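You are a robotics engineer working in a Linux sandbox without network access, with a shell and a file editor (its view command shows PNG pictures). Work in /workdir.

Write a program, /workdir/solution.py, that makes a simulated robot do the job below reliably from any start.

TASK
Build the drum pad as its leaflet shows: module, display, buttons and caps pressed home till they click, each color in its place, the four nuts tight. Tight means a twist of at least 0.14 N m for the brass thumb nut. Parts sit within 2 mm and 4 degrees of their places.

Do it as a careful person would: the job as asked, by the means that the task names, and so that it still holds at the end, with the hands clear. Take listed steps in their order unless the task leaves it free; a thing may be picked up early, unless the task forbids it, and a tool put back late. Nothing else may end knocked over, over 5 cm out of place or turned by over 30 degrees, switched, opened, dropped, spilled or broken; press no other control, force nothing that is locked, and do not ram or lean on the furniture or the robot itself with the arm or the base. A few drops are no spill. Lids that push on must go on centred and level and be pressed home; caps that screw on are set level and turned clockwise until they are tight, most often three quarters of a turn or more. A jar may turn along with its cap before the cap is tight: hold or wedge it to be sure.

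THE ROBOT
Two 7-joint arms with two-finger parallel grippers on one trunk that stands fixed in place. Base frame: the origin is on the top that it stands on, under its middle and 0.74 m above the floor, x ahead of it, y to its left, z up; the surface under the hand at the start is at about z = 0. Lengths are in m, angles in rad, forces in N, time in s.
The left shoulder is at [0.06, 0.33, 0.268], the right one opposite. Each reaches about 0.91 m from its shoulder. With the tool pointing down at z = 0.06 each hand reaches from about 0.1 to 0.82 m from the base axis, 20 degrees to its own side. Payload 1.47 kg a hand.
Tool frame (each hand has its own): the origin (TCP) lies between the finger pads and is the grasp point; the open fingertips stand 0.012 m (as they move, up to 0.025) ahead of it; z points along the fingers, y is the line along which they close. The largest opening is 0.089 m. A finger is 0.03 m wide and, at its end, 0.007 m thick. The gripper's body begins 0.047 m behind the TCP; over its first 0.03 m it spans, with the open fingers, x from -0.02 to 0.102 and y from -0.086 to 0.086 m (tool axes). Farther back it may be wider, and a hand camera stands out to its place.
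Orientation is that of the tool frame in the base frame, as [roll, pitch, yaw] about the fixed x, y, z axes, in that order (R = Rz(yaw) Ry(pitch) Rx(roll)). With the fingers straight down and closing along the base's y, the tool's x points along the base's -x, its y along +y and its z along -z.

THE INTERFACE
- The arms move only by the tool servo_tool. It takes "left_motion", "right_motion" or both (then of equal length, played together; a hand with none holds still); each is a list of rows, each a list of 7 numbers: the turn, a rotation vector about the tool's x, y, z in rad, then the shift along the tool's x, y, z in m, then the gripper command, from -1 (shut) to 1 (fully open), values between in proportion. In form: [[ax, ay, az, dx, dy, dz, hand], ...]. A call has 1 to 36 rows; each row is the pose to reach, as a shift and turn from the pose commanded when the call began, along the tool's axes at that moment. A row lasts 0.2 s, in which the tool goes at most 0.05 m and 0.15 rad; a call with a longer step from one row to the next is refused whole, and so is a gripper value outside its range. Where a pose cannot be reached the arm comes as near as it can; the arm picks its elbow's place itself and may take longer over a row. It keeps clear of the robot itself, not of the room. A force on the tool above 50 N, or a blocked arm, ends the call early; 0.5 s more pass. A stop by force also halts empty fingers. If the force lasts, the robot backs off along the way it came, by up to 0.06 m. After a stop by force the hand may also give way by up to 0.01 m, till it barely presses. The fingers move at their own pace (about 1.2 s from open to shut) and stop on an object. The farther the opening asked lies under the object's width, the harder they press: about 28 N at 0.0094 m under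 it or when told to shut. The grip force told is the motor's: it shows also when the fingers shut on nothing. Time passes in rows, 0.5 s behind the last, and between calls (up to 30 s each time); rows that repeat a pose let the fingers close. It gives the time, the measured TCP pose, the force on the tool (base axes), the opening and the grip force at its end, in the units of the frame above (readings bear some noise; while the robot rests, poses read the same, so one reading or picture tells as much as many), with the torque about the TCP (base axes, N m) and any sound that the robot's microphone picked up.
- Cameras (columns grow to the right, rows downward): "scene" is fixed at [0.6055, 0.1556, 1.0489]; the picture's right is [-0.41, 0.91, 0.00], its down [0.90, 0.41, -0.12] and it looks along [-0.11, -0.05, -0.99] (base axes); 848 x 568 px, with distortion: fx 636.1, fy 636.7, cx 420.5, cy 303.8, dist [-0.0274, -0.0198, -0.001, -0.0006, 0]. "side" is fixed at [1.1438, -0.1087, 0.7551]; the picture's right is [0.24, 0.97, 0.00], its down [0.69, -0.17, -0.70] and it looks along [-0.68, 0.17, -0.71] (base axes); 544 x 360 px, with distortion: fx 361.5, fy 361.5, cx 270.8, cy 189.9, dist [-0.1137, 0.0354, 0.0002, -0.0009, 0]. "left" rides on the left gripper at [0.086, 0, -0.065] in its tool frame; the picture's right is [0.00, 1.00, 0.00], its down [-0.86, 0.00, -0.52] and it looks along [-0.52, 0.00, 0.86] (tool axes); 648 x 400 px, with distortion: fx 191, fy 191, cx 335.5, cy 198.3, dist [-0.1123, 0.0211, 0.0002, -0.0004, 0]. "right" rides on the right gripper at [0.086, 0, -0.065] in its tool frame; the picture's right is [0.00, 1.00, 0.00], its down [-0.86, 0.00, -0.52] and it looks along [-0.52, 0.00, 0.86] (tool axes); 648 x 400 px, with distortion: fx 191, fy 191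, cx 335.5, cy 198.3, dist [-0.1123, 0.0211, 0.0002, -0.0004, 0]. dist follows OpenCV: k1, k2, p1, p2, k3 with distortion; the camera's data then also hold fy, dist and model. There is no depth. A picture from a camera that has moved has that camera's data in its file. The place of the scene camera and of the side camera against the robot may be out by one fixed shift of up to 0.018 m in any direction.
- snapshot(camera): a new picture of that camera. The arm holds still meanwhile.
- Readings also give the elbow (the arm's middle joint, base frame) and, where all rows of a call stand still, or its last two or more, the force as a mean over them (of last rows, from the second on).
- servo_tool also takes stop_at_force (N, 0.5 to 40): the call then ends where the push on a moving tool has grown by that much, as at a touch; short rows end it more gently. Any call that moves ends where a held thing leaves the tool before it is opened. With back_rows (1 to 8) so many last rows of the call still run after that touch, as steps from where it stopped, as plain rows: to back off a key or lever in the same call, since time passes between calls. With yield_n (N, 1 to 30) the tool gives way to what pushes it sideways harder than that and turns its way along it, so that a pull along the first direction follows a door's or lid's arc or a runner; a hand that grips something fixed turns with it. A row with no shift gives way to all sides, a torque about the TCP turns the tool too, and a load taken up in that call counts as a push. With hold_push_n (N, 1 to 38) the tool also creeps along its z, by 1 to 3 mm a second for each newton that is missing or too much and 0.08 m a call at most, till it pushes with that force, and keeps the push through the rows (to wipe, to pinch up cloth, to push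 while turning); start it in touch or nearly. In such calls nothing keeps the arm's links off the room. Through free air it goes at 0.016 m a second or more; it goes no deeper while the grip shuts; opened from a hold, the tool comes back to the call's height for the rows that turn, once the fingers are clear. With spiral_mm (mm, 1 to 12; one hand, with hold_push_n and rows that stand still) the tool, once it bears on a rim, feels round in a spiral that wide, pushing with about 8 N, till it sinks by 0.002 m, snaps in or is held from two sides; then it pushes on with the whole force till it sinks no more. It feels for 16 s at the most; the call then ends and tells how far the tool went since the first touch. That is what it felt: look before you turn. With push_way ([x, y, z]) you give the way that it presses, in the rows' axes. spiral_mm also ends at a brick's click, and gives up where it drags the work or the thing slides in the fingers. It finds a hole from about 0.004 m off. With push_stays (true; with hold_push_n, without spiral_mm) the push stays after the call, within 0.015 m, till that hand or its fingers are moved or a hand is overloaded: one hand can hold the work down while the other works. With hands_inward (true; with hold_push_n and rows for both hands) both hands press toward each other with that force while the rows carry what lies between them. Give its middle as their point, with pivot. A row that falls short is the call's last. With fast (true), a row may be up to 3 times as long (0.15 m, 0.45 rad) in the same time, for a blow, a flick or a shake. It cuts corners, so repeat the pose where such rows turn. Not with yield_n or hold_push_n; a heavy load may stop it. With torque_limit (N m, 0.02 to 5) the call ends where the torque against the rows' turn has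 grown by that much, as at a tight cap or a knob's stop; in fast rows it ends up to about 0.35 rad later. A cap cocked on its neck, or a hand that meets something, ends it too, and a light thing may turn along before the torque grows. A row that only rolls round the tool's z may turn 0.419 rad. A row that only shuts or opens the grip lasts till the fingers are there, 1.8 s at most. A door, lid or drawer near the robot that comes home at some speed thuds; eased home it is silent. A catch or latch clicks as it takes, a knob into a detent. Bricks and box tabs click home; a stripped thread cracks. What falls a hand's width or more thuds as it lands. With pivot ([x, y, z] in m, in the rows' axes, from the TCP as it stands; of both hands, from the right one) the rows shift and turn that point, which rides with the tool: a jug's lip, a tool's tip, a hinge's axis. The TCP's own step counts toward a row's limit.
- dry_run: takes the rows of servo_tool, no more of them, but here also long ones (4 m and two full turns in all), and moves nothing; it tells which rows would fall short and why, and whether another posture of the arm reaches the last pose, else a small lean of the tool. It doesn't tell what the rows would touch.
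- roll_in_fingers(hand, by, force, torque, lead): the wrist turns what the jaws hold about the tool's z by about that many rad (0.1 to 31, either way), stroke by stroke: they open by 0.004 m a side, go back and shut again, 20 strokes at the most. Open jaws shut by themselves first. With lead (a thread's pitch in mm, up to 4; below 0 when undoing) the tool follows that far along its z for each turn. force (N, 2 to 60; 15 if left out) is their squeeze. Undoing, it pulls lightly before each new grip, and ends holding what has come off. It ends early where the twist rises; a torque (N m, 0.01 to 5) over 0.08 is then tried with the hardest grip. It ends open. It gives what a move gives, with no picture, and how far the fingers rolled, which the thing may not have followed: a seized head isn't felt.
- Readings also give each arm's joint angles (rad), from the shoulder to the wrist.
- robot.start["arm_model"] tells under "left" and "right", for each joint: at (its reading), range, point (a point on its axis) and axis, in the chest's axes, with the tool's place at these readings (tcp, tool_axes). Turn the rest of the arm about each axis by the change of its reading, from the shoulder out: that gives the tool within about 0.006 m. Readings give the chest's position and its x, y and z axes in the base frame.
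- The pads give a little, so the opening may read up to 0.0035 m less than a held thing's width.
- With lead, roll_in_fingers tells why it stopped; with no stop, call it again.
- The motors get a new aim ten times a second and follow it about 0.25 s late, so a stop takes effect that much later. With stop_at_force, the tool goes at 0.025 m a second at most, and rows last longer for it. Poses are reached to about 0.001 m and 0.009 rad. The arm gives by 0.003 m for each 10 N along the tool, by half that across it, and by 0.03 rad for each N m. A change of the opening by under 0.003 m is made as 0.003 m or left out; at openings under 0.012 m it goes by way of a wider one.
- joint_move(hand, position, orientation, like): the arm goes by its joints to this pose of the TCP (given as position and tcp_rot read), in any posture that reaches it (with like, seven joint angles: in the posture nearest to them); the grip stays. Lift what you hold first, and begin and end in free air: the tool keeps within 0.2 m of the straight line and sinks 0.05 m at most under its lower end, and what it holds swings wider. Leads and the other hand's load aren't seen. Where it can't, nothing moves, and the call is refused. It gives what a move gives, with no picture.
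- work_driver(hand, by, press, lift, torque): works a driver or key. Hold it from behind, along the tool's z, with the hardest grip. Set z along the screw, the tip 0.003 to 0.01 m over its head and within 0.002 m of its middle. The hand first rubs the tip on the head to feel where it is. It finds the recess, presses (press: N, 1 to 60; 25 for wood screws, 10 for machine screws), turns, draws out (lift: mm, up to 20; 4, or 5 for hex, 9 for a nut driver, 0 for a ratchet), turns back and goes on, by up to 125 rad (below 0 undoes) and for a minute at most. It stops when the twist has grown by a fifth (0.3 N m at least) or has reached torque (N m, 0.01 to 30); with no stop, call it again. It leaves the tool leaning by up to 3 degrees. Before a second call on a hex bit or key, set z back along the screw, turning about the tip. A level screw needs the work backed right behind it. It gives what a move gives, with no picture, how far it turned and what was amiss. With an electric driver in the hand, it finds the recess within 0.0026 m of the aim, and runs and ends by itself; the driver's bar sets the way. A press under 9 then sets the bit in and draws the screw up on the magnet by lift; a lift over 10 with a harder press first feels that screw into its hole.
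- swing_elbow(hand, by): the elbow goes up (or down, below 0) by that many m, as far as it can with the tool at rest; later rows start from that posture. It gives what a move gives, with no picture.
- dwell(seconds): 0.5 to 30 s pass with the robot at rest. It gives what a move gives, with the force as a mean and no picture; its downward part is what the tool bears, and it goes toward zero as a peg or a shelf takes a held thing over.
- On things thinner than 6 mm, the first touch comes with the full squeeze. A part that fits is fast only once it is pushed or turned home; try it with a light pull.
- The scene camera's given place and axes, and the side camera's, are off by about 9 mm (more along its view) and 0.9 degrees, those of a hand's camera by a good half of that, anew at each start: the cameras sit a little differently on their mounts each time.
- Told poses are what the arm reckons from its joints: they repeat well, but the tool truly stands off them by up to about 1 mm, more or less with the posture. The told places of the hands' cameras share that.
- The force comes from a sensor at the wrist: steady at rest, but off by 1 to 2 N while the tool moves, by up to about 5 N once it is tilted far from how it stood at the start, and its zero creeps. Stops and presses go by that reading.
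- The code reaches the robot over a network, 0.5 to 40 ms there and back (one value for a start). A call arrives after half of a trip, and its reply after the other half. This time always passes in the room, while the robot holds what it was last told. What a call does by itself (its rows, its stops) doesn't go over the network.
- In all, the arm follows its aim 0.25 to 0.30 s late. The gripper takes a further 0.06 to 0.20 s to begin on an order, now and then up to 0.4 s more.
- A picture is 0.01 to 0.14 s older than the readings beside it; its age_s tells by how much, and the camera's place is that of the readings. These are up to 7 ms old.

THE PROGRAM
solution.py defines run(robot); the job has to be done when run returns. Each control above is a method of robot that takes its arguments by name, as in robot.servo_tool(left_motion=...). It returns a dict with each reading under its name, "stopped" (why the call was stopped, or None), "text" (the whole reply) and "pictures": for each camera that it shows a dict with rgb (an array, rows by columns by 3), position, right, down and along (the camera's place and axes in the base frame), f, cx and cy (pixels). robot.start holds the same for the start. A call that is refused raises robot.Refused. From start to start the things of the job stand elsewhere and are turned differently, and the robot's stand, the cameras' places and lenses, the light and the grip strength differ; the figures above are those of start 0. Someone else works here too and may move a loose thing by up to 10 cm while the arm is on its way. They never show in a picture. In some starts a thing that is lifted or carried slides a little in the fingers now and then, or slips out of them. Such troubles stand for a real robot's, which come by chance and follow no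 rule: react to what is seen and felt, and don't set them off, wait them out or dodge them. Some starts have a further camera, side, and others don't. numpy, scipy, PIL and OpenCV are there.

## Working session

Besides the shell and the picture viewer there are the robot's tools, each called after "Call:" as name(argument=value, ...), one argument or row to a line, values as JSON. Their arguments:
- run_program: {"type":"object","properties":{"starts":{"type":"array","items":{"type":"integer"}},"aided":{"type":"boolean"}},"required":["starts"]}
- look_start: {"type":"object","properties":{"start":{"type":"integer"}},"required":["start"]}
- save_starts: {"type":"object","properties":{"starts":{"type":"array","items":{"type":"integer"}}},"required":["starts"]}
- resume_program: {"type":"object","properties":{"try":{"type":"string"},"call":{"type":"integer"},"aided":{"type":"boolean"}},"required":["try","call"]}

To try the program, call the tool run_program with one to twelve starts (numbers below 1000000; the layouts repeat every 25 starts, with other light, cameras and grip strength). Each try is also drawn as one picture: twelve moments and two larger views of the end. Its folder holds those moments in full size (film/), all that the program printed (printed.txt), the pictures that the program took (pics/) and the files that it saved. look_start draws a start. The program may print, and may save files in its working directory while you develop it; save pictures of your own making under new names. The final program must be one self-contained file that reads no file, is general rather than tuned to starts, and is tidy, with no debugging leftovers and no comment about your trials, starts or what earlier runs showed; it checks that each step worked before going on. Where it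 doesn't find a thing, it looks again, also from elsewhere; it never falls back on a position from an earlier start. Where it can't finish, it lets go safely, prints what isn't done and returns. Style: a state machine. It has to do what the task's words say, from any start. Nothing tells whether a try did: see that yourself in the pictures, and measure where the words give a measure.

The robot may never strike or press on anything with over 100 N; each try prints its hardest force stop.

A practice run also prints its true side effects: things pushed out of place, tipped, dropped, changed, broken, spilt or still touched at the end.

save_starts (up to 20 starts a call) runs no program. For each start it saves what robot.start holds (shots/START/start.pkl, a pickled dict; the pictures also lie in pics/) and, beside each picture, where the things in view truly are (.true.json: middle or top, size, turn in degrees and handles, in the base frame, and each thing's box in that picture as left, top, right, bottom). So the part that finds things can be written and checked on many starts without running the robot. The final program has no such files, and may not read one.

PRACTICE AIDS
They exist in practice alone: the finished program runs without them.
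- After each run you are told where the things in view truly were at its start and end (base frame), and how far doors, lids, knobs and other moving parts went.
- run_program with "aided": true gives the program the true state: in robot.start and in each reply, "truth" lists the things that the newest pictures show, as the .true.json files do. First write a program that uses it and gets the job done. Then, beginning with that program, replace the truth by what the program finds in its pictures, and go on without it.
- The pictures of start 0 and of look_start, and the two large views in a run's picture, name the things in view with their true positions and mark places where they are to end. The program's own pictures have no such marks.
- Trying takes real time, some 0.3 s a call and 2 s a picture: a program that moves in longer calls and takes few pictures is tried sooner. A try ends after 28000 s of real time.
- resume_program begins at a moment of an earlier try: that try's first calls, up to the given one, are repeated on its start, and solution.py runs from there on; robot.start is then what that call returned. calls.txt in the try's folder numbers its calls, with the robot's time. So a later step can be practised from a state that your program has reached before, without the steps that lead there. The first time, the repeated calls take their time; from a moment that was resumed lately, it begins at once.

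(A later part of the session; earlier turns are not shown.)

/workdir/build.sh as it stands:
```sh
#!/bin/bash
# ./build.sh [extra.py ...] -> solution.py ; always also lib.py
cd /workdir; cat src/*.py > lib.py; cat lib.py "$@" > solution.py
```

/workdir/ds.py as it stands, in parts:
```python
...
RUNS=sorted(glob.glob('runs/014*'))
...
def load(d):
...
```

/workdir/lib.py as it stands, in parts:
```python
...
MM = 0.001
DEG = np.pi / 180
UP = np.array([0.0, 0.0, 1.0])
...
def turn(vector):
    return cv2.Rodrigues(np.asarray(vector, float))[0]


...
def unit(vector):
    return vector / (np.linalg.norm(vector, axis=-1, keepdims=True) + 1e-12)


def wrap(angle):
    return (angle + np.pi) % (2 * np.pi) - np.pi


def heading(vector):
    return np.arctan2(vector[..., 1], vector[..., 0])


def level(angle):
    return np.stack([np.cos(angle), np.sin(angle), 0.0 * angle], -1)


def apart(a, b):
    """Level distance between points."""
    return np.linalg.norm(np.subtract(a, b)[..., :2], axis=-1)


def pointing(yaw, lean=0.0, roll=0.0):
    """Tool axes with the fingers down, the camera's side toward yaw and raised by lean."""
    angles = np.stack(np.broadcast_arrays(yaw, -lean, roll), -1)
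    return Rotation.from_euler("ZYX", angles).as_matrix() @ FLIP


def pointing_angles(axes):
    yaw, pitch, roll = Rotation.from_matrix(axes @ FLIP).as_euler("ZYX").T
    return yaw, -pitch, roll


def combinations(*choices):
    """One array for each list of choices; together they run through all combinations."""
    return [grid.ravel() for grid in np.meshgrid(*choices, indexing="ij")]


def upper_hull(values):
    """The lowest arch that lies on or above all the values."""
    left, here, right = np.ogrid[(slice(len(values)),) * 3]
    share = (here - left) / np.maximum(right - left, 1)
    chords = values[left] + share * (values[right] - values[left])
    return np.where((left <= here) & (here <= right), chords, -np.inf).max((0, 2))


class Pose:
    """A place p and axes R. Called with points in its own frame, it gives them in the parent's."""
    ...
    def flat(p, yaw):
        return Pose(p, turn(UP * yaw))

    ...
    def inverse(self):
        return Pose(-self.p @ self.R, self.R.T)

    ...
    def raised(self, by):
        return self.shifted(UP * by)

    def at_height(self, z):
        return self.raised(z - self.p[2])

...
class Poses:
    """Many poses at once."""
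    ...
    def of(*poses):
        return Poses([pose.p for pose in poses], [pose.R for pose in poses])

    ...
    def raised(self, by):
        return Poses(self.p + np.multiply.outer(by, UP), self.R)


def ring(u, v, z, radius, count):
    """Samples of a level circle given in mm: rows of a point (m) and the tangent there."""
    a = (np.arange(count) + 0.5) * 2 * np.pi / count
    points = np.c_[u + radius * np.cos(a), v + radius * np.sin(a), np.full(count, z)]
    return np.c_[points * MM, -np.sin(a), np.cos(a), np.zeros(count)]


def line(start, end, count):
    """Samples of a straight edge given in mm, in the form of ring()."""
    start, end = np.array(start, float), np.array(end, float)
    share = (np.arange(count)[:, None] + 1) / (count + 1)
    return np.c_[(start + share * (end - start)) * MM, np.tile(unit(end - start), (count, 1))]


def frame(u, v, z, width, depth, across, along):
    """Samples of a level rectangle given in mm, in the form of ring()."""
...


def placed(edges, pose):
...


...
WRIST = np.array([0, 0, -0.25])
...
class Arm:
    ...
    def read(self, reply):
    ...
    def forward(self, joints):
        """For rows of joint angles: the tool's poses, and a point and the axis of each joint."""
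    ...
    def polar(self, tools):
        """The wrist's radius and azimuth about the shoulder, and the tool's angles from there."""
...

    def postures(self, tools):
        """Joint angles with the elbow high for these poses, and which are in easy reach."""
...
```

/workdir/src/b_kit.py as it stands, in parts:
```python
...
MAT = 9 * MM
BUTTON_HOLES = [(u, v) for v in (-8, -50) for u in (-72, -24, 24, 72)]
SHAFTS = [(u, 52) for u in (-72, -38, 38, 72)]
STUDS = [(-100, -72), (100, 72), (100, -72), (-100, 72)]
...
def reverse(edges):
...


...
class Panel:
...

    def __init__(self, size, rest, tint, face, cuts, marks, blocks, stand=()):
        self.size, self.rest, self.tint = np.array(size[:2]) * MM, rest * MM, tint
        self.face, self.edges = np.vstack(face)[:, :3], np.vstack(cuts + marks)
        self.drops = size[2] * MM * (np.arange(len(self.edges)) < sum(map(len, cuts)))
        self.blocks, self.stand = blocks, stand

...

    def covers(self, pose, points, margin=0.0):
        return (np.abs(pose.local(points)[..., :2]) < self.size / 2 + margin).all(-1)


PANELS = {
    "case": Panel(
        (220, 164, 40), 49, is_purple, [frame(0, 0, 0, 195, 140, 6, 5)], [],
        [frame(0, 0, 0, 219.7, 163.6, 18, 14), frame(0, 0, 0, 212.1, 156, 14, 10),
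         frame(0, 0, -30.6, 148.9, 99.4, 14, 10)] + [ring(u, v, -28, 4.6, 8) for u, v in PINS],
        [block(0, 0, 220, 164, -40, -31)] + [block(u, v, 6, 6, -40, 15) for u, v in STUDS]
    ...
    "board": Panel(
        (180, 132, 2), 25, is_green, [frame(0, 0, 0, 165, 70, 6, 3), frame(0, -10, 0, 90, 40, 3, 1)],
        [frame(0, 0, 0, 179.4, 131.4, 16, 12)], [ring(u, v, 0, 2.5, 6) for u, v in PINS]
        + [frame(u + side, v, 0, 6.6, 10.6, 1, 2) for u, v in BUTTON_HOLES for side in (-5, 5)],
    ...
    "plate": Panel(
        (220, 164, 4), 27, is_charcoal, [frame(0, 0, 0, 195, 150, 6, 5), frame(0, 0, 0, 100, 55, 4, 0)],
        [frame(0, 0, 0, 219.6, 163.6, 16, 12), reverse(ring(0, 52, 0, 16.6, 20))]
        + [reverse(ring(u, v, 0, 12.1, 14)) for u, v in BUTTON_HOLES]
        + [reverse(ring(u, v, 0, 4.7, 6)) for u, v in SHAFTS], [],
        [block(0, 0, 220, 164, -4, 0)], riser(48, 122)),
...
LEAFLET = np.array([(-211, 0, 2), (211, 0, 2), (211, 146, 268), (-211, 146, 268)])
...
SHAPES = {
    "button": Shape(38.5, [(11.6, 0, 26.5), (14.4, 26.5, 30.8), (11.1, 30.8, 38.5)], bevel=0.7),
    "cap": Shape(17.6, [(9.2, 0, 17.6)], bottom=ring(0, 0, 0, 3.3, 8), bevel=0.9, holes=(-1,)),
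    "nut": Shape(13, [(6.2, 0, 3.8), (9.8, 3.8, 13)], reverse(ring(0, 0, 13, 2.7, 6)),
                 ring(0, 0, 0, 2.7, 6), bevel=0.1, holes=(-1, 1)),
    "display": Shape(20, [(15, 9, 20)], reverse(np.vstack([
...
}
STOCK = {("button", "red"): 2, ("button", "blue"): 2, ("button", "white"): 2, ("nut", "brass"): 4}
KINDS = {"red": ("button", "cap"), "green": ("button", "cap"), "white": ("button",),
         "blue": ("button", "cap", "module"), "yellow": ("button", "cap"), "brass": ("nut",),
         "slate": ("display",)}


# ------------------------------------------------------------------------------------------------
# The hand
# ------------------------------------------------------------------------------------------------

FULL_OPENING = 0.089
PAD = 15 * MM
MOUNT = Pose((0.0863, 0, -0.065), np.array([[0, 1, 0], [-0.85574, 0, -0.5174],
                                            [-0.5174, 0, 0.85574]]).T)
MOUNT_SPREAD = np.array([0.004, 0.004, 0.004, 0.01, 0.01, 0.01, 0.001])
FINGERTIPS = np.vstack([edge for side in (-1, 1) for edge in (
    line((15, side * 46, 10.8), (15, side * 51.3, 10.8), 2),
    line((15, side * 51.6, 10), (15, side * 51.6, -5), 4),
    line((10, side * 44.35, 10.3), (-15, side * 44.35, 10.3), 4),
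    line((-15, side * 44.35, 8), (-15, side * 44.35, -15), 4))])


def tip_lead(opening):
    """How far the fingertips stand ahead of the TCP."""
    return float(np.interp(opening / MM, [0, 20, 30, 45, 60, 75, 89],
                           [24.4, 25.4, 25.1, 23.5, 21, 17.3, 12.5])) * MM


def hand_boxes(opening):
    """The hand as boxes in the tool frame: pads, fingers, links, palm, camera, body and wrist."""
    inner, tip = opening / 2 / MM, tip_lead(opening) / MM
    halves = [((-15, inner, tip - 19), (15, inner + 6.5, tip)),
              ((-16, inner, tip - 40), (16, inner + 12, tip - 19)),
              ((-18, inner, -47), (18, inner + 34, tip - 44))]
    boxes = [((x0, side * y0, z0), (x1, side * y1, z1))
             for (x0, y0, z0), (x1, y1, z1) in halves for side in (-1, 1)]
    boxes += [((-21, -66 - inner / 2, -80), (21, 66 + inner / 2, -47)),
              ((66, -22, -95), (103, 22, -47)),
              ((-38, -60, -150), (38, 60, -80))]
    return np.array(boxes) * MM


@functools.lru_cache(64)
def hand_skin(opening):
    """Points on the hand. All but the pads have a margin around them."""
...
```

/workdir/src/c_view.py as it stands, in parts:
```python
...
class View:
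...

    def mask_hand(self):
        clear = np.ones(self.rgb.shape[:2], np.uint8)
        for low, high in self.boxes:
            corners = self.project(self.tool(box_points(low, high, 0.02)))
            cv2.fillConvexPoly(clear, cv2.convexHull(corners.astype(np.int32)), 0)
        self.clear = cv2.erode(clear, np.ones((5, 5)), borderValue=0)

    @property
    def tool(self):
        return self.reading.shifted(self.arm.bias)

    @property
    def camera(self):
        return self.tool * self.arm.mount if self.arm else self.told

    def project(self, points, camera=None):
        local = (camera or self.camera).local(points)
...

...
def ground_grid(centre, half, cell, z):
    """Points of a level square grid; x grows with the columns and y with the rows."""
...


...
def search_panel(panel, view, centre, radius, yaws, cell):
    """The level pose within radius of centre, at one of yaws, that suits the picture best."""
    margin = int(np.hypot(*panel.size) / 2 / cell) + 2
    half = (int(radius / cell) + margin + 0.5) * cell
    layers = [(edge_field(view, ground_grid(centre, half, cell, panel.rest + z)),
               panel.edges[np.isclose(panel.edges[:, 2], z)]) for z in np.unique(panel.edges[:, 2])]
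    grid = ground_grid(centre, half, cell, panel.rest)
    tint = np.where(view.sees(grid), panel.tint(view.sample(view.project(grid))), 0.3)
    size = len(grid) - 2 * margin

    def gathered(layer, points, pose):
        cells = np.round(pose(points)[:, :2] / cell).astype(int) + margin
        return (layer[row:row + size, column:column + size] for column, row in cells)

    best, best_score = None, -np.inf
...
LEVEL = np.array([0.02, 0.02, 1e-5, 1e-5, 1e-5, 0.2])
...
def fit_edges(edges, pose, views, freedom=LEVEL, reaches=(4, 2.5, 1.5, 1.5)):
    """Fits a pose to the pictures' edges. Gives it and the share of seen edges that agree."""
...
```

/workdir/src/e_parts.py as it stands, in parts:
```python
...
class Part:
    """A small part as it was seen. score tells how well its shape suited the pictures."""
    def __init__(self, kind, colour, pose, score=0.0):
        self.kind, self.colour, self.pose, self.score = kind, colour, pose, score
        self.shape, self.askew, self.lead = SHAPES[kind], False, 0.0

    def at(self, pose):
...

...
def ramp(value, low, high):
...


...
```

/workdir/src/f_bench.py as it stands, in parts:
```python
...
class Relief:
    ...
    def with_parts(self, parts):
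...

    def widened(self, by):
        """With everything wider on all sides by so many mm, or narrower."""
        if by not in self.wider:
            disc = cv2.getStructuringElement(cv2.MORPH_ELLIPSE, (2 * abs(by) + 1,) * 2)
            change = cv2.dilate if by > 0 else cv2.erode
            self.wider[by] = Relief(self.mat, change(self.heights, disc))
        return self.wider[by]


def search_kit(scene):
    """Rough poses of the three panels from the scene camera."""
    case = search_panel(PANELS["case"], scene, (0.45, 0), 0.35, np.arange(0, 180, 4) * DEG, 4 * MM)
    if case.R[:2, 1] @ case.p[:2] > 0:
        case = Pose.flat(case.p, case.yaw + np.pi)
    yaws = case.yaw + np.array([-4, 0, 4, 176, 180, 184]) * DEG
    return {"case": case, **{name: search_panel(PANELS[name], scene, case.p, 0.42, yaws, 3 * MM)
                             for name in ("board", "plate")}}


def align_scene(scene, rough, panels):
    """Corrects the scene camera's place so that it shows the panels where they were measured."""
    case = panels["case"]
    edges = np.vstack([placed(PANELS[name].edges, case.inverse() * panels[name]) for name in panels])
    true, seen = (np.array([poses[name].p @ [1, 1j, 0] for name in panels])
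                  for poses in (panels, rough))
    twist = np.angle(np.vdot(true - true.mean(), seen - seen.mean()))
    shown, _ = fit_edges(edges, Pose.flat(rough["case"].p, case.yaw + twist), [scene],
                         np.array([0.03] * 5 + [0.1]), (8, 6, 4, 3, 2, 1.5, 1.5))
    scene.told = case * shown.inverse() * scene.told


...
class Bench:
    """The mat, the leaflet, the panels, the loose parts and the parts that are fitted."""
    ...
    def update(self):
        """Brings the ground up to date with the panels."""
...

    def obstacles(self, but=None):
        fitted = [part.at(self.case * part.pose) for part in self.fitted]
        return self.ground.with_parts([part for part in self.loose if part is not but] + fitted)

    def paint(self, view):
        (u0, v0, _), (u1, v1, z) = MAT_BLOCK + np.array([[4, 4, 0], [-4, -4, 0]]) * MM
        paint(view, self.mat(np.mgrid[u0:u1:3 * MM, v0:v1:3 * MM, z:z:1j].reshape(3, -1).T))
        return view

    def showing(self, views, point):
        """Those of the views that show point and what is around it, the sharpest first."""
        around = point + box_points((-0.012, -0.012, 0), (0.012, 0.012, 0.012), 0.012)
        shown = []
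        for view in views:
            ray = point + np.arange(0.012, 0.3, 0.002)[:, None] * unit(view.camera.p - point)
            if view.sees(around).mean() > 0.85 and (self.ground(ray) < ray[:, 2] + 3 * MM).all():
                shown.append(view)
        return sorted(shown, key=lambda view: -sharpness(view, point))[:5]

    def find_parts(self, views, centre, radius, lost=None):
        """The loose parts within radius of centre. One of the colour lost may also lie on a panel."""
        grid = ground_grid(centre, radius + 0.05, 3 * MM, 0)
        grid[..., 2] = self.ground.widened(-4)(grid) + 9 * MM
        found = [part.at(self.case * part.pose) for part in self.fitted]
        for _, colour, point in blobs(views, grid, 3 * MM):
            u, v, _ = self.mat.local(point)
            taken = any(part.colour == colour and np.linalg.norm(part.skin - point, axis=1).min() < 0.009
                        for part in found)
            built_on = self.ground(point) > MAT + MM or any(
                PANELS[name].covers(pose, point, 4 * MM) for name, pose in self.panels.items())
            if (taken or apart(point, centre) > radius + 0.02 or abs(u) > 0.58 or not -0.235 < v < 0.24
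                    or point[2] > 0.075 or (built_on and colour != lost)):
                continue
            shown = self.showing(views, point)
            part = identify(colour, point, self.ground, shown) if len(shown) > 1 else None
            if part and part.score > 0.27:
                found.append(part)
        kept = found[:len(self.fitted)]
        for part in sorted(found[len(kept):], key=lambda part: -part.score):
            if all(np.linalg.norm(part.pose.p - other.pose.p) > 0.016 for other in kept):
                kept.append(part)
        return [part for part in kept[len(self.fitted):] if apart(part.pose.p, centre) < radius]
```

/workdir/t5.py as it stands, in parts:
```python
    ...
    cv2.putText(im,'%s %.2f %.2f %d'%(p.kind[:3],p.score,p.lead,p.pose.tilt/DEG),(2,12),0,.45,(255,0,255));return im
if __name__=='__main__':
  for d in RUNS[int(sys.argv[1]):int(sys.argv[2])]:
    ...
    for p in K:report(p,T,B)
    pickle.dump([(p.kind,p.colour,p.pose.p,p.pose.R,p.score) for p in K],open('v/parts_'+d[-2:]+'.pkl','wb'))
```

```bash
cd /workdir && python - <<'E'
s=open('/workdir/src/b_kit.py').read()
a=s.index('    def __init__(self, size, rest, tint, face, cuts');b=s.index('    def covers(')
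s=s[:a]+'''    def __init__(self, size, rest, tint, face, edges, blocks, stand=()):
        self.size, self.rest, self.tint = np.array(size) * MM, rest * MM, tint
        self.face, self.edges = np.vstack(face)[:, :3], np.vstack(edges)
        self.blocks, self.stand = blocks, stand

'''+s[b:]
s=s.replace('(220, 164, 40), 49, is_purple, [frame(0, 0, 0, 195, 140, 6, 5)], [],','(220, 164), 49, is_purple, [frame(0, 0, 0, 195, 140, 6, 5)],')
s=s.replace('(180, 132, 2)','(180, 132)').replace('(220, 164, 4)','(220, 164)')
s=s.replace('[frame(0, 0, 0, 179.4, 131.4, 16, 12)], [ring','[frame(0, 0, 0, 179.4, 131.4, 16, 12)] + [ring')
s=s.replace('reverse(ring(0, 52, 0, 16.6, 20))]','ring(0, 52, 0, 16.6, 20)]').replace('[reverse(ring(u, v, 0, 12.1, 14)) for','[ring(u, v, 0, 12.1, 14) for').replace('[reverse(ring(u, v, 0, 4.7, 6)) for u, v in SHAFTS], [],','[ring(u, v, 0, 4.7, 6) for u, v in SHAFTS],')
s=s.replace('''         "slate": ("display",)}
''','''         "slate": ("display",)}


class Fit:
    """How a kind of part is held and fitted, in mm and N.

    width is what the fingers span at the height waist, and neck what they span when they hold it
    for fitting, with their tips at the height tips. foot is its seat's height above the table.
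    It meets its seat entry above that, has found its way in below loose, and push feels it in.
    """

    def __init__(self, width, waist, neck, tips, foot, entry, loose, push):
        self.width, self.waist, self.neck, self.tips, self.foot, self.entry, self.loose = (
            np.array([width, waist, neck, tips, foot, entry, loose]) * MM)
        self.push = push


FITS = {"module": Fit(20, 7, 20, 4, 25, 9.5, 2, 30), "display": Fit(30, 14.5, 30, 10, 31, 6.5, 2.5, 25),
        "nut": Fit(19.4, 8.4, 19.4, 3.5, 53, 11, 7.5, 9), "cap": Fit(18.4, 8.8, 18.4, 6, 55, 12, 5, 20),
        "button": Fit(28.8, 28.6, 22.2, 31.8, 26, 27, 5, 25)}


class Step:
    """A step of the leaflet: what is fitted, and its place in the case's frame."""

    def __init__(self, kind, colour=None, at=(0, 0)):
        self.kind, self.colour, self.at = kind, colour, at
        top = ({"board": 25 * MM, "plate": 53 * MM}[kind] if kind in PANELS
               else FITS[kind].foot + SHAPES[kind].height / 2)
        self.place = Pose((at[0] * MM, at[1] * MM, top - PANELS["case"].rest))

    def __str__(self):
        return f"the {self.kind}" if self.kind in PANELS else f"the {self.colour} {self.kind} at {self.at}"


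ROW = ("red", "yellow", "green", "blue")
STEPS = ([Step("board"), Step("module", "blue", (-54, 19)), Step("display", "slate", (0, 52)),
          Step("plate")] + [Step("nut", "brass", at) for at in STUDS]
         + [Step("button", *s) for s in zip(ROW + ("white", "white", "red", "blue"), BUTTON_HOLES)]
         + [Step("cap", *s) for s in zip(ROW, SHAFTS)])
''')
s=s.replace('''STOCK = {("button", "red"): 2, ("button", "blue"): 2, ("button", "white"): 2, ("nut", "brass"): 4}
''','')
open('/workdir/src/b_kit.py','w').write(s)

s=open('/workdir/src/c_view.py').read()
s=s.replace('''    """The level pose within radius of centre, at one of yaws, that suits the picture best."""''','''    """The level pose at centre's height, within radius and at one of yaws, that suits best."""''')
s=s.replace('ground_grid(centre, half, cell, panel.rest + z)','ground_grid(centre, half, cell, centre[2] + z)').replace('ground_grid(centre, half, cell, panel.rest)','ground_grid(centre, half, cell, centre[2])')
s=s.replace('''    @property
    def camera(self):''','''    def in_tool_frame(self):
        view = copy.copy(self)
        view.reading = Pose(-self.arm.bias)
        return view

    def hide(self, points):
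        """Leaves out what these points cover."""
        pixels = self.project(points).astype(np.int32)
        cv2.fillConvexPoly(self.clear, cv2.convexHull(pixels), 0)
        self.clear = cv2.erode(self.clear, np.ones((3, 3)))

    @property
    def camera(self):''')
open('/workdir/src/c_view.py','w').write(s)

s=open('/workdir/src/f_bench.py').read()
a=s.index('def search_kit');b=s.index('def align_scene')
s=s[:a]+'''def search_kit(scene):
    """Rough poses of the three panels from the scene camera."""
    def search(name, centre, radius, yaws, cell):
        centre = np.r_[centre[:2], PANELS[name].rest]
        return search_panel(PANELS[name], scene, centre, radius, yaws, cell)

    case = search("case", (0.45, 0), 0.35, np.arange(0, 180, 4) * DEG, 4 * MM)
    if case.R[:2, 1] @ case.p[:2] > 0:
        case = Pose.flat(case.p, case.yaw + np.pi)
    yaws = case.yaw + np.array([-4, 0, 4, 176, 180, 184]) * DEG
    return {"case": case, **{name: search(name, case.p, 0.42, yaws, 3 * MM)
                             for name in ("board", "plate")}}


'''+s[b:]
s=s.replace('''    def obstacles(self, but=None):
        fitted = [part.at(self.case * part.pose) for part in self.fitted]
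        return self.ground.with_parts([part for part in self.loose if part is not but] + fitted)
''','''    def obstacles(self, but=None):
        fitted = [part.at(self.case * part.pose) for part in self.fitted]
        return self.ground.with_parts([part for part in self.loose if part is not but] + fitted)

    def locate(self, view, name="case"):
        """Corrects a panel's pose, for the case by all that is mounted in it. False if not seen."""
        places = {name: Pose(), **(self.mounted if name == "case" else {})}
        edges = np.vstack([placed(PANELS[key].edges, place) for key, place in places.items()])
        points = self.panels[name](edges[:, :3])
        rays = points + np.arange(0.004, 0.08, 0.002)[:, None, None] * unit(view.camera.p - points)
        edges = edges[(self.obstacles().widened(0)(rays) < rays[..., 2] + MM).all(0)]
        pose, share = fit_edges(edges, self.panels[name], [view], LEVEL, (3, 2, 1.5, 1.2))
        if share < 0.6:
            top = "plate" if "plate" in places else name
            near = self.panels[top]
            rough = search_panel(PANELS[top], view, near.p, 0.11,
                                 near.yaw + np.arange(-40, 41, 2) * DEG, 2 * MM)
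            pose, share = max((pose, share), fit_edges(edges, rough * places[top].inverse(), [view]),
                              key=lambda fit: fit[1])
        if share > 0.45:
            self.panels[name] = Pose.flat(pose.p, pose.yaw).at_height(self.panels[name].p[2])
            self.update()
        return share > 0.45

    def renew(self, found, views, centre, radius, wanted):
        """Replaces the loose parts that the views show by those found, up to the numbers wanted."""
        kept = [part for part in self.loose
                if (apart(part.pose.p, centre) > radius or len(self.showing(views, part.pose.p)) < 2)
                and all(apart(part.pose.p, new.pose.p) > 0.014 for new in found)]
        self.loose, wanted = [], list(wanted)
        for part in sorted(found + kept, key=lambda part: -part.score - 0.1 * (part in found)):
            if (part.kind, part.colour) in wanted:
                wanted.remove((part.kind, part.colour))
                self.loose.append(part)
''')
s=s.replace('''        found = [part.at(self.case * part.pose) for part in self.fitted]
''','''        found = [part.at(self.case * part.pose) for part in self.fitted]
''')
s=s.replace('''        if by not in self.wider:
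            disc''','''        if by not in self.wider:
            disc''')
s=s.replace('self.obstacles().widened(0)(rays)','self.obstacles().widened(2)(rays)')
open('/workdir/src/f_bench.py','w').write(s)
E
cat > src/g_plan.py <<'E'
# ------------------------------------------------------------------------------------------------
# Planning
# ------------------------------------------------------------------------------------------------

HOVER = 0.05
GAP = 4 * MM
LEANS = np.array([-15, 70]) * DEG
BOWL = np.vstack([ring(0, 0, -60 * np.cos(a), 60 * np.sin(a), 8)[:, :3] for a in (0.3, 0.8, 1.4)])


def hand_room(relief, tools, opening):
    """For each pose, by how many mm the hand keeps clear of what's beside it; 0 if it doesn't."""
    room, skin = np.zeros(len(tools)), hand_skin(round(opening, 3))
    for first in range(0, len(tools), 200):
        left = np.arange(first, min(first + 200, len(tools)))
        points = tools[left](skin)
        for margin in (2, 3, 5, 8, 12):
            clear = (points[..., 2] - relief.widened(margin)(points) > 1.2 * MM).all(1)
            left, points = left[clear], points[clear]
            room[left] = margin
    return room


def cramped(room):
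    """The cost of having so little room."""
    return np.where(room > 0, 12 / np.maximum(room, 1) ** 2, np.inf)


class Planner:
    """Finds paths, viewpoints and grasps that are in reach and clear of what's on the bench."""

    def __init__(self, bench, arms):
        self.bench, self.arms = bench, arms

    def strain(self, arm, tools, relief):
        """A cost for each pose: low in a comfortable posture, endless if the arm can't be there."""
        if not len(tools):
            return np.zeros(0)
        joints, easy = arm.postures(tools)
        _, points, axes = arm.forward(joints)
        upper = points[:, 1:2] + np.linspace(0.2, 1, 12)[:, None] * (points[:, 2:3] - points[:, 1:2])
        inward = axes[:, 1:2] * -np.sign(axes[:, 1:2, 1:2] * arm.shoulder[1])
        edge = self.bench.leaflet(line(LEAFLET[2], LEAFLET[3], 40)[:, :3])
        gap = np.min([np.linalg.norm((upper + shift * inward)[:, :, None] - edge, axis=3).min((1, 2))
                      + slack for shift, slack in ((0.065, 0), (0, 0.012))], 0)
        wrist = np.stack([points[:, 5] + 0.025 * axes[:, 5], points[:, 5] - 0.025 * axes[:, 5],
                          points[:, 6], points[:, 6] - 0.09 * tools.R[:, :, 2],
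                          0.7 * points[:, 5] + 0.3 * points[:, 3]], 1)[:, :, None] + BOWL
        easy &= (wrist[..., 2] > relief.widened(12)(wrist)).all((1, 2)) & (gap > 0.074)
        cost = (ramp(gap, 0.09, 0.074) * 4 + ramp(joints[:, 3], 0.9, 0.4) + ramp(joints[:, 5], 0.7, 0.3)
                + ramp(joints[:, 3], 2.7, 3.1) + ramp(np.abs(joints[:, [4, 6]]).max(1), 2.5, 3)
                + 0.08 * np.abs(joints - arm.joints)[:, [0, 4, 6]].sum(1))
        return np.where(easy, cost, np.inf)

    def access(self, arm, tools, relief, cost):
        """The cost with the strain added of coming down to each pose from above."""
        cost, possible = np.array(cost, float), np.isfinite(cost)
        cost[possible] += np.maximum(*(self.strain(arm, tools[possible].raised(by), relief)
                                       for by in (0, HOVER)))
        return cost

    def route(self, arm, goal, load):
        """A path round the shoulder from above the arm's aim to above goal, over everything."""
        relief = self.bench.obstacles()
        ends = arm.polar(Poses.of(arm.aim, goal))
        ends[2, 0] = arm.twist + wrap(ends[2, 0] - arm.twist)
        share = np.linspace(0, 1, 25)
        radius, azimuth, twist, lean, roll = ends[:, :1] + share * np.diff(ends)
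        skin = np.vstack([hand_skin(round(max(arm.opening, arm.grip), 3)), load])
        routes = []
        for ease in (0, 0.4, 1):
            bow = ease * np.sin(np.pi * share)
            axes = pointing(azimuth + twist, lean * (1 - bow), roll * (1 - bow))
            wrist = arm.shoulder + (radius + bow * (0.42 - radius) / 2)[:, None] * level(azimuth)
            tools = Poses((wrist - axes @ WRIST) * [1, 1, 0], axes)
            points = tools(skin)
            heights = (relief.widened(12)(points) + 0.015 - points[..., 2]).max(1)
            heights[[0, -1]] = np.maximum(heights[[0, -1]], [arm.aim.p[2], goal.p[2]])
            tools = tools.raised(upper_hull(heights))
            routes.append((np.isinf(self.strain(arm, tools, relief)[1:-1]).sum(), tools))
            if not routes[-1][0]:
                break
        return list(min(routes, key=lambda route: route[0])[1])

    def viewpoint(self, arm, point, height, yaw=None, side=None, unlike=()):
        """A tool pose with the camera at height and point in the free part of its picture.

        It is turned toward yaw, looks from the direction side, or differs from the views unlike.
        """
        slants = np.array([(0, 0.25), (15, 0.1), (0, 0.7), (30, -0.1), (35, -0.5), (45, -0.8)])
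        yaws, kinds = combinations(arm.azimuth(point) + np.arange(-170, 171, 20) * DEG, range(6))
        lean, ahead = slants[kinds].T
        rays = UP + ahead[:, None] * level(yaws)
        axes = pointing(yaws, lean * DEG)
        tools = Poses(point + rays * (height - point[2]) - axes @ MOUNT.p, axes)
        relief = self.bench.obstacles()
        cost = 2 * cramped(hand_room(relief, tools.raised(-0.015), FULL_OPENING))
        if yaw is not None:
            cost += 0.5 * kinds + 4 * np.abs(wrap(yaws - yaw))
        if side is not None:
            cost += 6 * np.linalg.norm(unit(rays) - unit(UP + side), axis=1)
        for other in unlike:
            cost += 3 * ramp(np.linalg.norm(unit(rays) - unit(other - point), axis=1), 0.75, 0)
        cost += self.strain(arm, tools, relief)
        return tools[cost.argmin()] if np.isfinite(cost.min()) else None

    def carry(self, thing, seat, grasps, costs, opening, keyed=True, but=None):
        """The best plan to take what is at pose thing by one of the grasps and bring it to seat."""
        picks, puts = (Poses.of(*(pose * grasp for grasp in grasps)) for pose in (thing, seat))
        relief, plans = self.bench.obstacles(but), []
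        rooms = [cramped(hand_room(relief, tools, opening)) if but else np.zeros(len(grasps))
                 for tools in (picks, puts)]
        for arm in self.arms:
            take, put = (self.access(arm, tools, relief, room + costs)
                         for tools, room in zip((picks, puts), rooms))
            change = np.abs(arm.polar(picks)[2][:, None] - arm.polar(puts)[2])
            cost = take[:, None] + put + 0.1 * change
            if keyed:
                cost[~np.eye(len(grasps), dtype=bool)] = np.inf
            first, second = np.unravel_index(cost.argmin(), cost.shape)
            plans.append(Plan(arm, picks[first], puts[second], opening, cost.min(), True))
        return cheapest(plans)

    def for_panel(self, step):
        """The board is held by its chip, the plate by the web between two of its holes."""
        if step.kind == "board":
            opening, quarters = 0.034, np.arange(4)
            grasps = [Pose((0, 0.019, 0.003 + tip_lead(0.02)), pointing(k * np.pi / 2)) for k in quarters]
            costs = 0.3 * (quarters % 2)
        else:
            opening, grasps, costs = 0.033, [], [0, 0.5, 3, 3]
            for side, lean in ((-1, 25), (1, 25), (-1, -20), (1, -20)):
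                axes = pointing(side * np.pi / 2, lean * DEG)
                corner = np.array([0, -8 - 4 * side * np.sign(lean), -5.3]) * MM
                grasps.append(Pose(corner - axes @ [-np.sign(lean) * PAD, 0, tip_lead(0.024)], axes))
        return self.carry(self.bench.panels[step.kind], self.bench.case * step.place, grasps,
                          np.array(costs), opening)

    @staticmethod
    def fitting_grasps(kind):
        fit, shape = FITS[kind], SHAPES[kind]
        yaws = (0, np.pi) if kind == "module" else np.arange(0, 360, 15) * DEG
        place = UP * (fit.tips - shape.height / 2 + tip_lead(fit.neck))
        return [Pose(place, pointing(yaw)) for yaw in yaws]

    def for_part(self, part, step):
        """A plan to fit the part, or else to set it down so that it is nearer to that."""
        seat, grasps = self.bench.case * step.place, self.fitting_grasps(part.kind)
        plan = None
        if part.pose.tilt < 7 * DEG:
            plan = self.carry(Pose.flat(part.pose.p, part.pose.yaw), seat, grasps, np.zeros(len(grasps)),
                              FITS[part.kind].neck + 2 * GAP, bool(part.shape.box), part)
        if plan and (plan.cost < 6 or part.moves):
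            return plan
        relief, puts = self.bench.obstacles(part), Poses.of(*(seat * grasp for grasp in grasps))
        fitters = [arm for arm in self.arms if np.isfinite(self.strain(arm, puts, relief)).any()]
        return cheapest([plan, self.staging(part, relief, fitters)])

    @staticmethod
    def moving_grasps(part):
        """Tool poses that hold the part well enough to move it, with their widths and costs."""
        fit, pose = FITS[part.kind], part.pose
        if part.kind == "module":
            ways, widths = np.vstack([pose.R.T[:2], -pose.R.T[:2]]), np.tile([0.046, fit.width], 2)
        else:
            first = unit(np.cross(UP, pose.axis) + 1e-6 * pose.R[:, 1])
            ways = np.array([turn(pose.axis * a * DEG) @ first for a in range(0, 360, 15)])
            widths = np.full(len(ways), fit.width)
        way, lean, along, depth = combinations(
            np.flatnonzero(np.abs(ways[:, 2]) < 0.53), np.array([-15, -8, 0, 12, 25, 40, 55]) * DEG,
            np.array([6, 0, -6, -9, -12]) * MM, np.array([3, 4.5, 6, 8, 11]) * MM)
        down = unit(ways[:, 2:] * ways - UP)
        axes = np.stack([np.cross(ways, down), ways, down], 2)[way]
        axes = axes @ Rotation.from_rotvec(np.outer(lean, [0, 1, 0])).as_matrix()
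        leads = np.array([tip_lead(width) for width in widths])[way]
        contact = np.c_[along, 0 * along, leads - depth]
        waist = pose(UP * (fit.waist - part.shape.height / 2))
        cost = (2.5 * ramp(depth, 8 * MM, 2 * MM) ** 2 + 1.2 * (along / (12 * MM)) ** 2
                + 2 * np.abs(ways[way, 2]) + 0.5 * np.abs(lean) + 10 * (widths[way] - fit.width))
        return Poses(waist - np.einsum("nij,nj->ni", axes, contact), axes), widths[way], cost

    def staging(self, part, relief, fitters):
        """A plan to stand the part upright on the mat, or else to lay it where that can be done."""
        tools, widths, cost = self.moving_grasps(part)
        for width in np.unique(widths):
            cost[widths == width] += cramped(hand_room(relief, tools[widths == width], width + 2 * GAP))
        costs = np.array([self.access(arm, tools, relief, cost) for arm in self.arms])
        axis = part.pose.axis @ tools.R
        skin, hand = part.skin, hand_skin(round(widths.min(), 3))
        lying = {"button": 84, "cap": 90, "nut": 90}.get(part.kind, 0) * DEG
        options = []
        for tilt in (0, lying, -lying) if lying and part.pose.tilt > 45 * DEG else (0,):
            wanted = wrap(np.arctan2(axis[:, 0], -axis[:, 2]) - tilt)
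            lean = np.clip(wanted, *LEANS)
            rest = np.abs(wanted - lean) / DEG / (12 if tilt or part.kind == "button" else 24)
            up = np.c_[np.sin(lean), 0 * lean, -np.cos(lean)]
            turned_up = np.einsum("nij,nj->ni", tools.R, up)
            foot = (skin @ turned_up.T).min(0) - (tools.p * turned_up).sum(1)
            drop = np.maximum(foot - (hand @ up.T).min(0) + 1.5 * MM, 0)
            extra = np.where((rest < 1) & (drop < 3 * MM) & (lying > 0 or rest == 0),
                             20 * bool(tilt) + 1.5 * rest ** 2 + drop / MM + 0.5 * np.abs(lean), np.inf)
            options += [(cost[k] + extra[k], arm, k, tilt, lean[k], drop[k] - foot[k])
                        for arm, cost in zip(self.arms, costs) for k in np.flatnonzero(cost + extra < 99)]
        best, tried = None, set()
        for cost, arm, k, tilt, lean, height in sorted(options, key=lambda option: option[0]):
            if best and cost > best.cost - 1:
                break
            if (arm, tilt, round(lean / 0.15)) not in tried:
                tried.add((arm, tilt, round(lean / 0.15)))
                plan = Plan(arm, tools[k], None, widths[k] + 2 * GAP, cost + 4, False)
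                self.find_spot(plan, tools[k].inverse() * part.pose, lean, height, relief, fitters)
                best = cheapest([best, plan])
        return best

    def find_spot(self, plan, held, lean, height, relief, fitters):
        """Completes a plan with a free place on the mat, where the tool stands so high over it."""
        u, v = combinations(np.arange(-0.39, 0.391, 0.03), np.arange(-0.15, 0.081, 0.025))
        spots = self.bench.mat(np.c_[u, v, 0 * u])
        around = np.vstack([ring(0, 0, 0, r, 1 + r // 2)[:, :3] for r in (0, 12, 24, 34)])
        spots = spots[(relief.widened(8)(spots[:, None] + around) < MAT + MM).all(1)]
        spot, twist = combinations(range(len(spots)), np.arange(-165, 166, 15) * DEG)
        spots = spots[spot]
        axes = pointing(plan.arm.azimuth(spots) + twist, lean)
        tools = Poses((spots - axes @ held.p) * [1, 1, 0], axes).raised(MAT + height)
        top = axes @ held.axis
        handy = [(np.abs(apart(spots, arm.shoulder) - 0.44) < 0.17)
                 & ((top[:, 2] > 0.7) | (np.abs(wrap(heading(top) - arm.azimuth(spots))) < 2.2))
                 for arm in fitters or self.arms]
        cost = (cramped(hand_room(relief, tools, plan.opening)) * 2 + 8 * ~np.any(handy, 0)
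                + 3 * apart(spots, plan.pick.p))
        cost = self.access(plan.arm, tools, relief, cost)
        plan.cost += cost.min(initial=np.inf)
        if np.isfinite(plan.cost):
            plan.put = tools[cost.argmin()]


class Plan:
    """An arm takes a thing at the tool pose pick, and at put fits it (final) or sets it down."""

    def __init__(self, arm, pick, put, opening, cost, final):
        self.arm, self.pick, self.put, self.opening = arm, pick, put, opening
        self.cost, self.final = cost, final


def cheapest(plans):
    return min((plan for plan in plans if plan and np.isfinite(plan.cost)),
               key=lambda plan: plan.cost, default=None)
E
sed -i 's/self.shape, self.askew, self.lead = SHAPES\[kind\], False, 0.0/self.shape, self.askew, self.lead, self.moves = SHAPES[kind], False, 0.0, 0/' src/e_parts.py
./build.sh; cat > t11.py <<'E'
# offline planner test on the detected parts
from t5 import *
def desc(p):
    if not p:return 'NONE'
    a=pointing_angles(p.pick.R);b=pointing_angles(p.put.R)
    return '%s %s c%.1f pick(l%d r%d) put(l%d R%.2f)'%(p.arm.side[0],'FIT' if p.final else 'stage',p.cost,a[1]/DEG,a[2]/DEG,b[1]/DEG,apart(p.put.p,p.arm.shoulder))
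def simulate(B,arms,verbose=True):
    P=Planner(B,arms);tot=0
    for a in arms:a.joints=a.postures(Poses.of(a.home))[0][0];a.aim=a.home
    for st in STEPS:
        t0=time.time()
        if st.kind in PANELS:
            p=P.for_panel(st)
            if verbose or not p or p.cost>5:print(' ',st,desc(p))
            B.mounted[st.kind]=st.place;B.update();continue
        c=[q for q in B.loose if (q.kind,q.colour)==(st.kind,st.colour)]
        if not c:print('  missing',st);continue
        part=c[0];txt='  %s tilt %d R(%.2f %.2f) z%.0f: '%(st,part.pose.tilt/DEG,*[apart(part.pose.p,a.shoulder) for a in arms],part.skin[:,2].min()/MM);bad=False
        for k in range(5):
            p=P.for_part(part,st);txt+=desc(p)+' | '
            bad|=not p or p.cost>(6 if p.final else 13 if part.pose.tilt<140*DEG else 33)
            if not p or p.final:break
            tot+=1
            pose=p.put*p.pick.inverse()*part.pose
            if pose.tilt<45*DEG:pose=Pose.flat(pose.p,pose.yaw)
            else:pose=Pose(pose.p,turn(UP*heading(pose.axis))@turn([0,(84 if part.kind=='button' else 90)*DEG,0]))
            part.pose=pose.at_height(MAT+part.shape.depth(pose.R));part.moves+=1
        B.loose.remove(part);B.fitted.append(part.at(st.place))
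        if verbose or bad:print(txt,'%.1fs'%(time.time()-t0))
    print('  moves',tot)
if __name__=='__main__':
  for d in RUNS[int(sys.argv[1]):int(sys.argv[2])]:
    arms,V,W,T=load(d);B=Bench(W,Pose(*pickle.load(open('v/leaf_'+d[-2:]+'.pkl','rb'))))
    B.loose=[Part(k,c,Pose(p,R),s) for k,c,p,R,s in pickle.load(open('v/parts_'+d[-2:]+'.pkl','rb'))]
    print(d,len(B.loose));simulate(B,list(arms.values()),len(sys.argv)>3)
E
OMP_NUM_THREADS=1 python t11.py 0 1 v
```

```text
runs/014_start25 18
  the board r FIT c0.9 pick(l0 r0) put(l0 R0.46)
  the blue module at (-54, 19) tilt 0 R(0.60 0.61) z9: r FIT c3.3 pick(l0 r0) put(l0 R0.47) |  0.1s
  the slate display at (0, 52) tilt 0 R(0.66 0.57) z9: l FIT c4.1 pick(l0 r0) put(l0 R0.50) |  0.1s
  the plate r FIT c6.9 pick(l-20 r0) put(l-20 R0.48)
  the brass nut at (-100, -72) tilt 0 R(0.36 0.53) z9: r FIT c0.9 pick(l0 r0) put(l0 R0.56) |  0.1s
  the brass nut at (100, 72) tilt 0 R(0.77 0.64) z9: r FIT c1.1 pick(l0 r0) put(l0 R0.41) |  0.1s
  the brass nut at (100, -72) tilt 0 R(0.57 0.66) z9: r FIT c0.5 pick(l0 r0) put(l0 R0.55) |  0.1s
  the brass nut at (-100, 72) tilt 48 R(0.76 0.72) z0: l stage c8.4 pick(l24 r0) put(l70 R0.60) | r FIT c0.6 pick(l0 r0) put(l0 R0.43) |  1.4s
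  the red button at (-72, -8) tilt 84 R(0.32 0.57) z9: r stage c5.8 pick(l-14 r0) put(l69 R0.55) | r FIT c0.4 pick(l0 r0) put(l0 R0.50) |  1.2s
  the yellow button at (-24, -8) tilt 156 R(0.28 0.73) z1: l stage c26.9 pick(l-14 r0) put(l57 R0.53) | l stage c5.7 pick(l-14 r0) put(l68 R0.53) | l FIT c0.3 pick(l0 r0) put(l0 R0.53) |  2.8s
  the green button at (24, -8) tilt 0 R(0.16 0.67) z9: r FIT c0.4 pick(l0 r0) put(l0 R0.48) |  0.1s
  the blue button at (72, -8) tilt 84 R(0.32 0.68) z9: l stage c6.1 pick(l-14 r0) put(l69 R0.53) | r FIT c0.4 pick(l0 r0) put(l0 R0.49) |  1.4s
  the white button at (-72, -50) tilt 0 R(0.21 0.72) z9: r stage c5.2 pick(l11 r0) put(l12 R0.66) | r FIT c0.5 pick(l0 r0) put(l0 R0.54) |  10.7s
  the white button at (-24, -50) tilt 84 R(0.38 0.63) z9: r stage c5.7 pick(l-14 r0) put(l69 R0.61) | r FIT c0.4 pick(l0 r0) put(l0 R0.53) |  1.4s
  the red button at (24, -50) tilt 84 R(0.24 0.65) z9: r stage c6.9 pick(l-14 r0) put(l69 R0.61) | r FIT c0.4 pick(l0 r0) put(l0 R0.53) |  1.8s
  the blue button at (72, -50) tilt 84 R(0.45 0.64) z9: r stage c6.0 pick(l-7 r0) put(l70 R0.63) | r FIT c0.6 pick(l0 r0) put(l0 R0.53) |  1.8s
  the red cap at (-72, 52) tilt 27 R(0.71 0.71) z1: l stage c6.9 pick(l0 r-18) put(l20 R0.61) | l FIT c0.7 pick(l0 r0) put(l0 R0.57) |  10.1s
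  the yellow cap at (-38, 52) tilt 0 R(0.88 0.75) z9: r stage c11.2 pick(l54 r0) put(l54 R0.60) | r FIT c0.7 pick(l0 r0) put(l0 R0.43) |  3.3s
  the green cap at (38, 52) tilt 3 R(0.67 0.69) z9: l FIT c0.5 pick(l0 r0) put(l0 R0.47) |  0.1s
  the blue cap at (72, 52) tilt 0 R(0.84 0.71) z9: l stage c7.7 pick(l54 r0) put(l54 R0.71) | r FIT c1.1 pick(l0 r0) put(l0 R0.43) |  7.1s
  moves 12
```

```bash
cd /workdir && sed -i 's/if best and cost > best.cost - 1:/if best and cost + 6 > best.cost:/' src/g_plan.py && ./build.sh && (OMP_NUM_THREADS=1 python t11.py 0 6 > v/a.txt & OMP_NUM_THREADS=1 python t11.py 6 12 > v/b.txt; wait; cat v/a.txt v/b.txt)
```

```text
runs/014_start25 18
  the plate r FIT c6.9 pick(l-20 r0) put(l-20 R0.48)
  moves 12
runs/014_start27 18
  the plate NONE
  the yellow cap at (-38, 52) tilt 0 R(0.93 0.73) z9: NONE |  1.2s
  the green cap at (38, 52) tilt 90 R(0.60 0.64) z-0: l stage c25.4 pick(l0 r0) put(l0 R0.60) | r stage c7.7 pick(l0 r0) put(l70 R0.57) | r FIT c0.7 pick(l0 r0) put(l0 R0.38) |  1.9s
  moves 12
runs/014_start29 18
  the plate r FIT c6.2 pick(l-20 r0) put(l-19 R0.48)
  moves 10
runs/014_start30 18
  the plate r FIT c6.2 pick(l-19 r0) put(l-19 R0.48)
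  the blue button at (72, -8) tilt 111 R(0.72 0.70) z-0: l stage c26.6 pick(l11 r0) put(l39 R0.75) | r stage c6.5 pick(l-14 r0) put(l68 R0.55) | r FIT c0.4 pick(l0 r0) put(l0 R0.52) |  1.5s
  moves 8
runs/014_start31 18
  the plate r FIT c6.2 pick(l-20 r0) put(l-20 R0.48)
  the yellow cap at (-38, 52) tilt 90 R(1.00 0.64) z-0: r stage c30.3 pick(l11 r0) put(l12 R0.53) | r stage c8.5 pick(l0 r0) put(l70 R0.52) | r FIT c2.3 pick(l0 r0) put(l0 R0.42) |  1.9s
  moves 7
runs/014_start34 18
  the plate r FIT c7.0 pick(l-20 r0) put(l-20 R0.48)
  the red cap at (-72, 52) tilt 89 R(0.60 0.68) z0: l stage c26.6 pick(l0 r0) put(l0 R0.59) | l stage c7.2 pick(l0 r0) put(l70 R0.58) | l FIT c0.5 pick(l0 r0) put(l0 R0.57) |  1.8s
  moves 12
runs/014_start35 18
  moves 11
runs/014_start36 18
  the plate r FIT c6.2 pick(l-20 r0) put(l-20 R0.48)
  moves 7
runs/014_start37 18
  the plate NONE
  the red cap at (-72, 52) tilt 90 R(0.84 0.73) z-0: NONE |  0.2s
  the yellow cap at (-38, 52) tilt 0 R(0.88 0.68) z9: NONE |  0.9s
  moves 12
runs/014_start38 18
  the plate r FIT c6.2 pick(l-20 r0) put(l-20 R0.45)
  moves 6
runs/014_start47 18
  the plate r FIT c6.2 pick(l-19 r0) put(l-19 R0.48)
  the brass nut at (-100, 72) tilt 90 R(0.84 0.63) z0: r stage c13.1 pick(l0 r0) put(l69 R0.73) | l FIT c0.9 pick(l0 r0) put(l0 R0.65) |  0.5s
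  moves 6
runs/014_start48 18
  the plate r FIT c6.2 pick(l-19 r0) put(l-20 R0.48)
  moves 9
```

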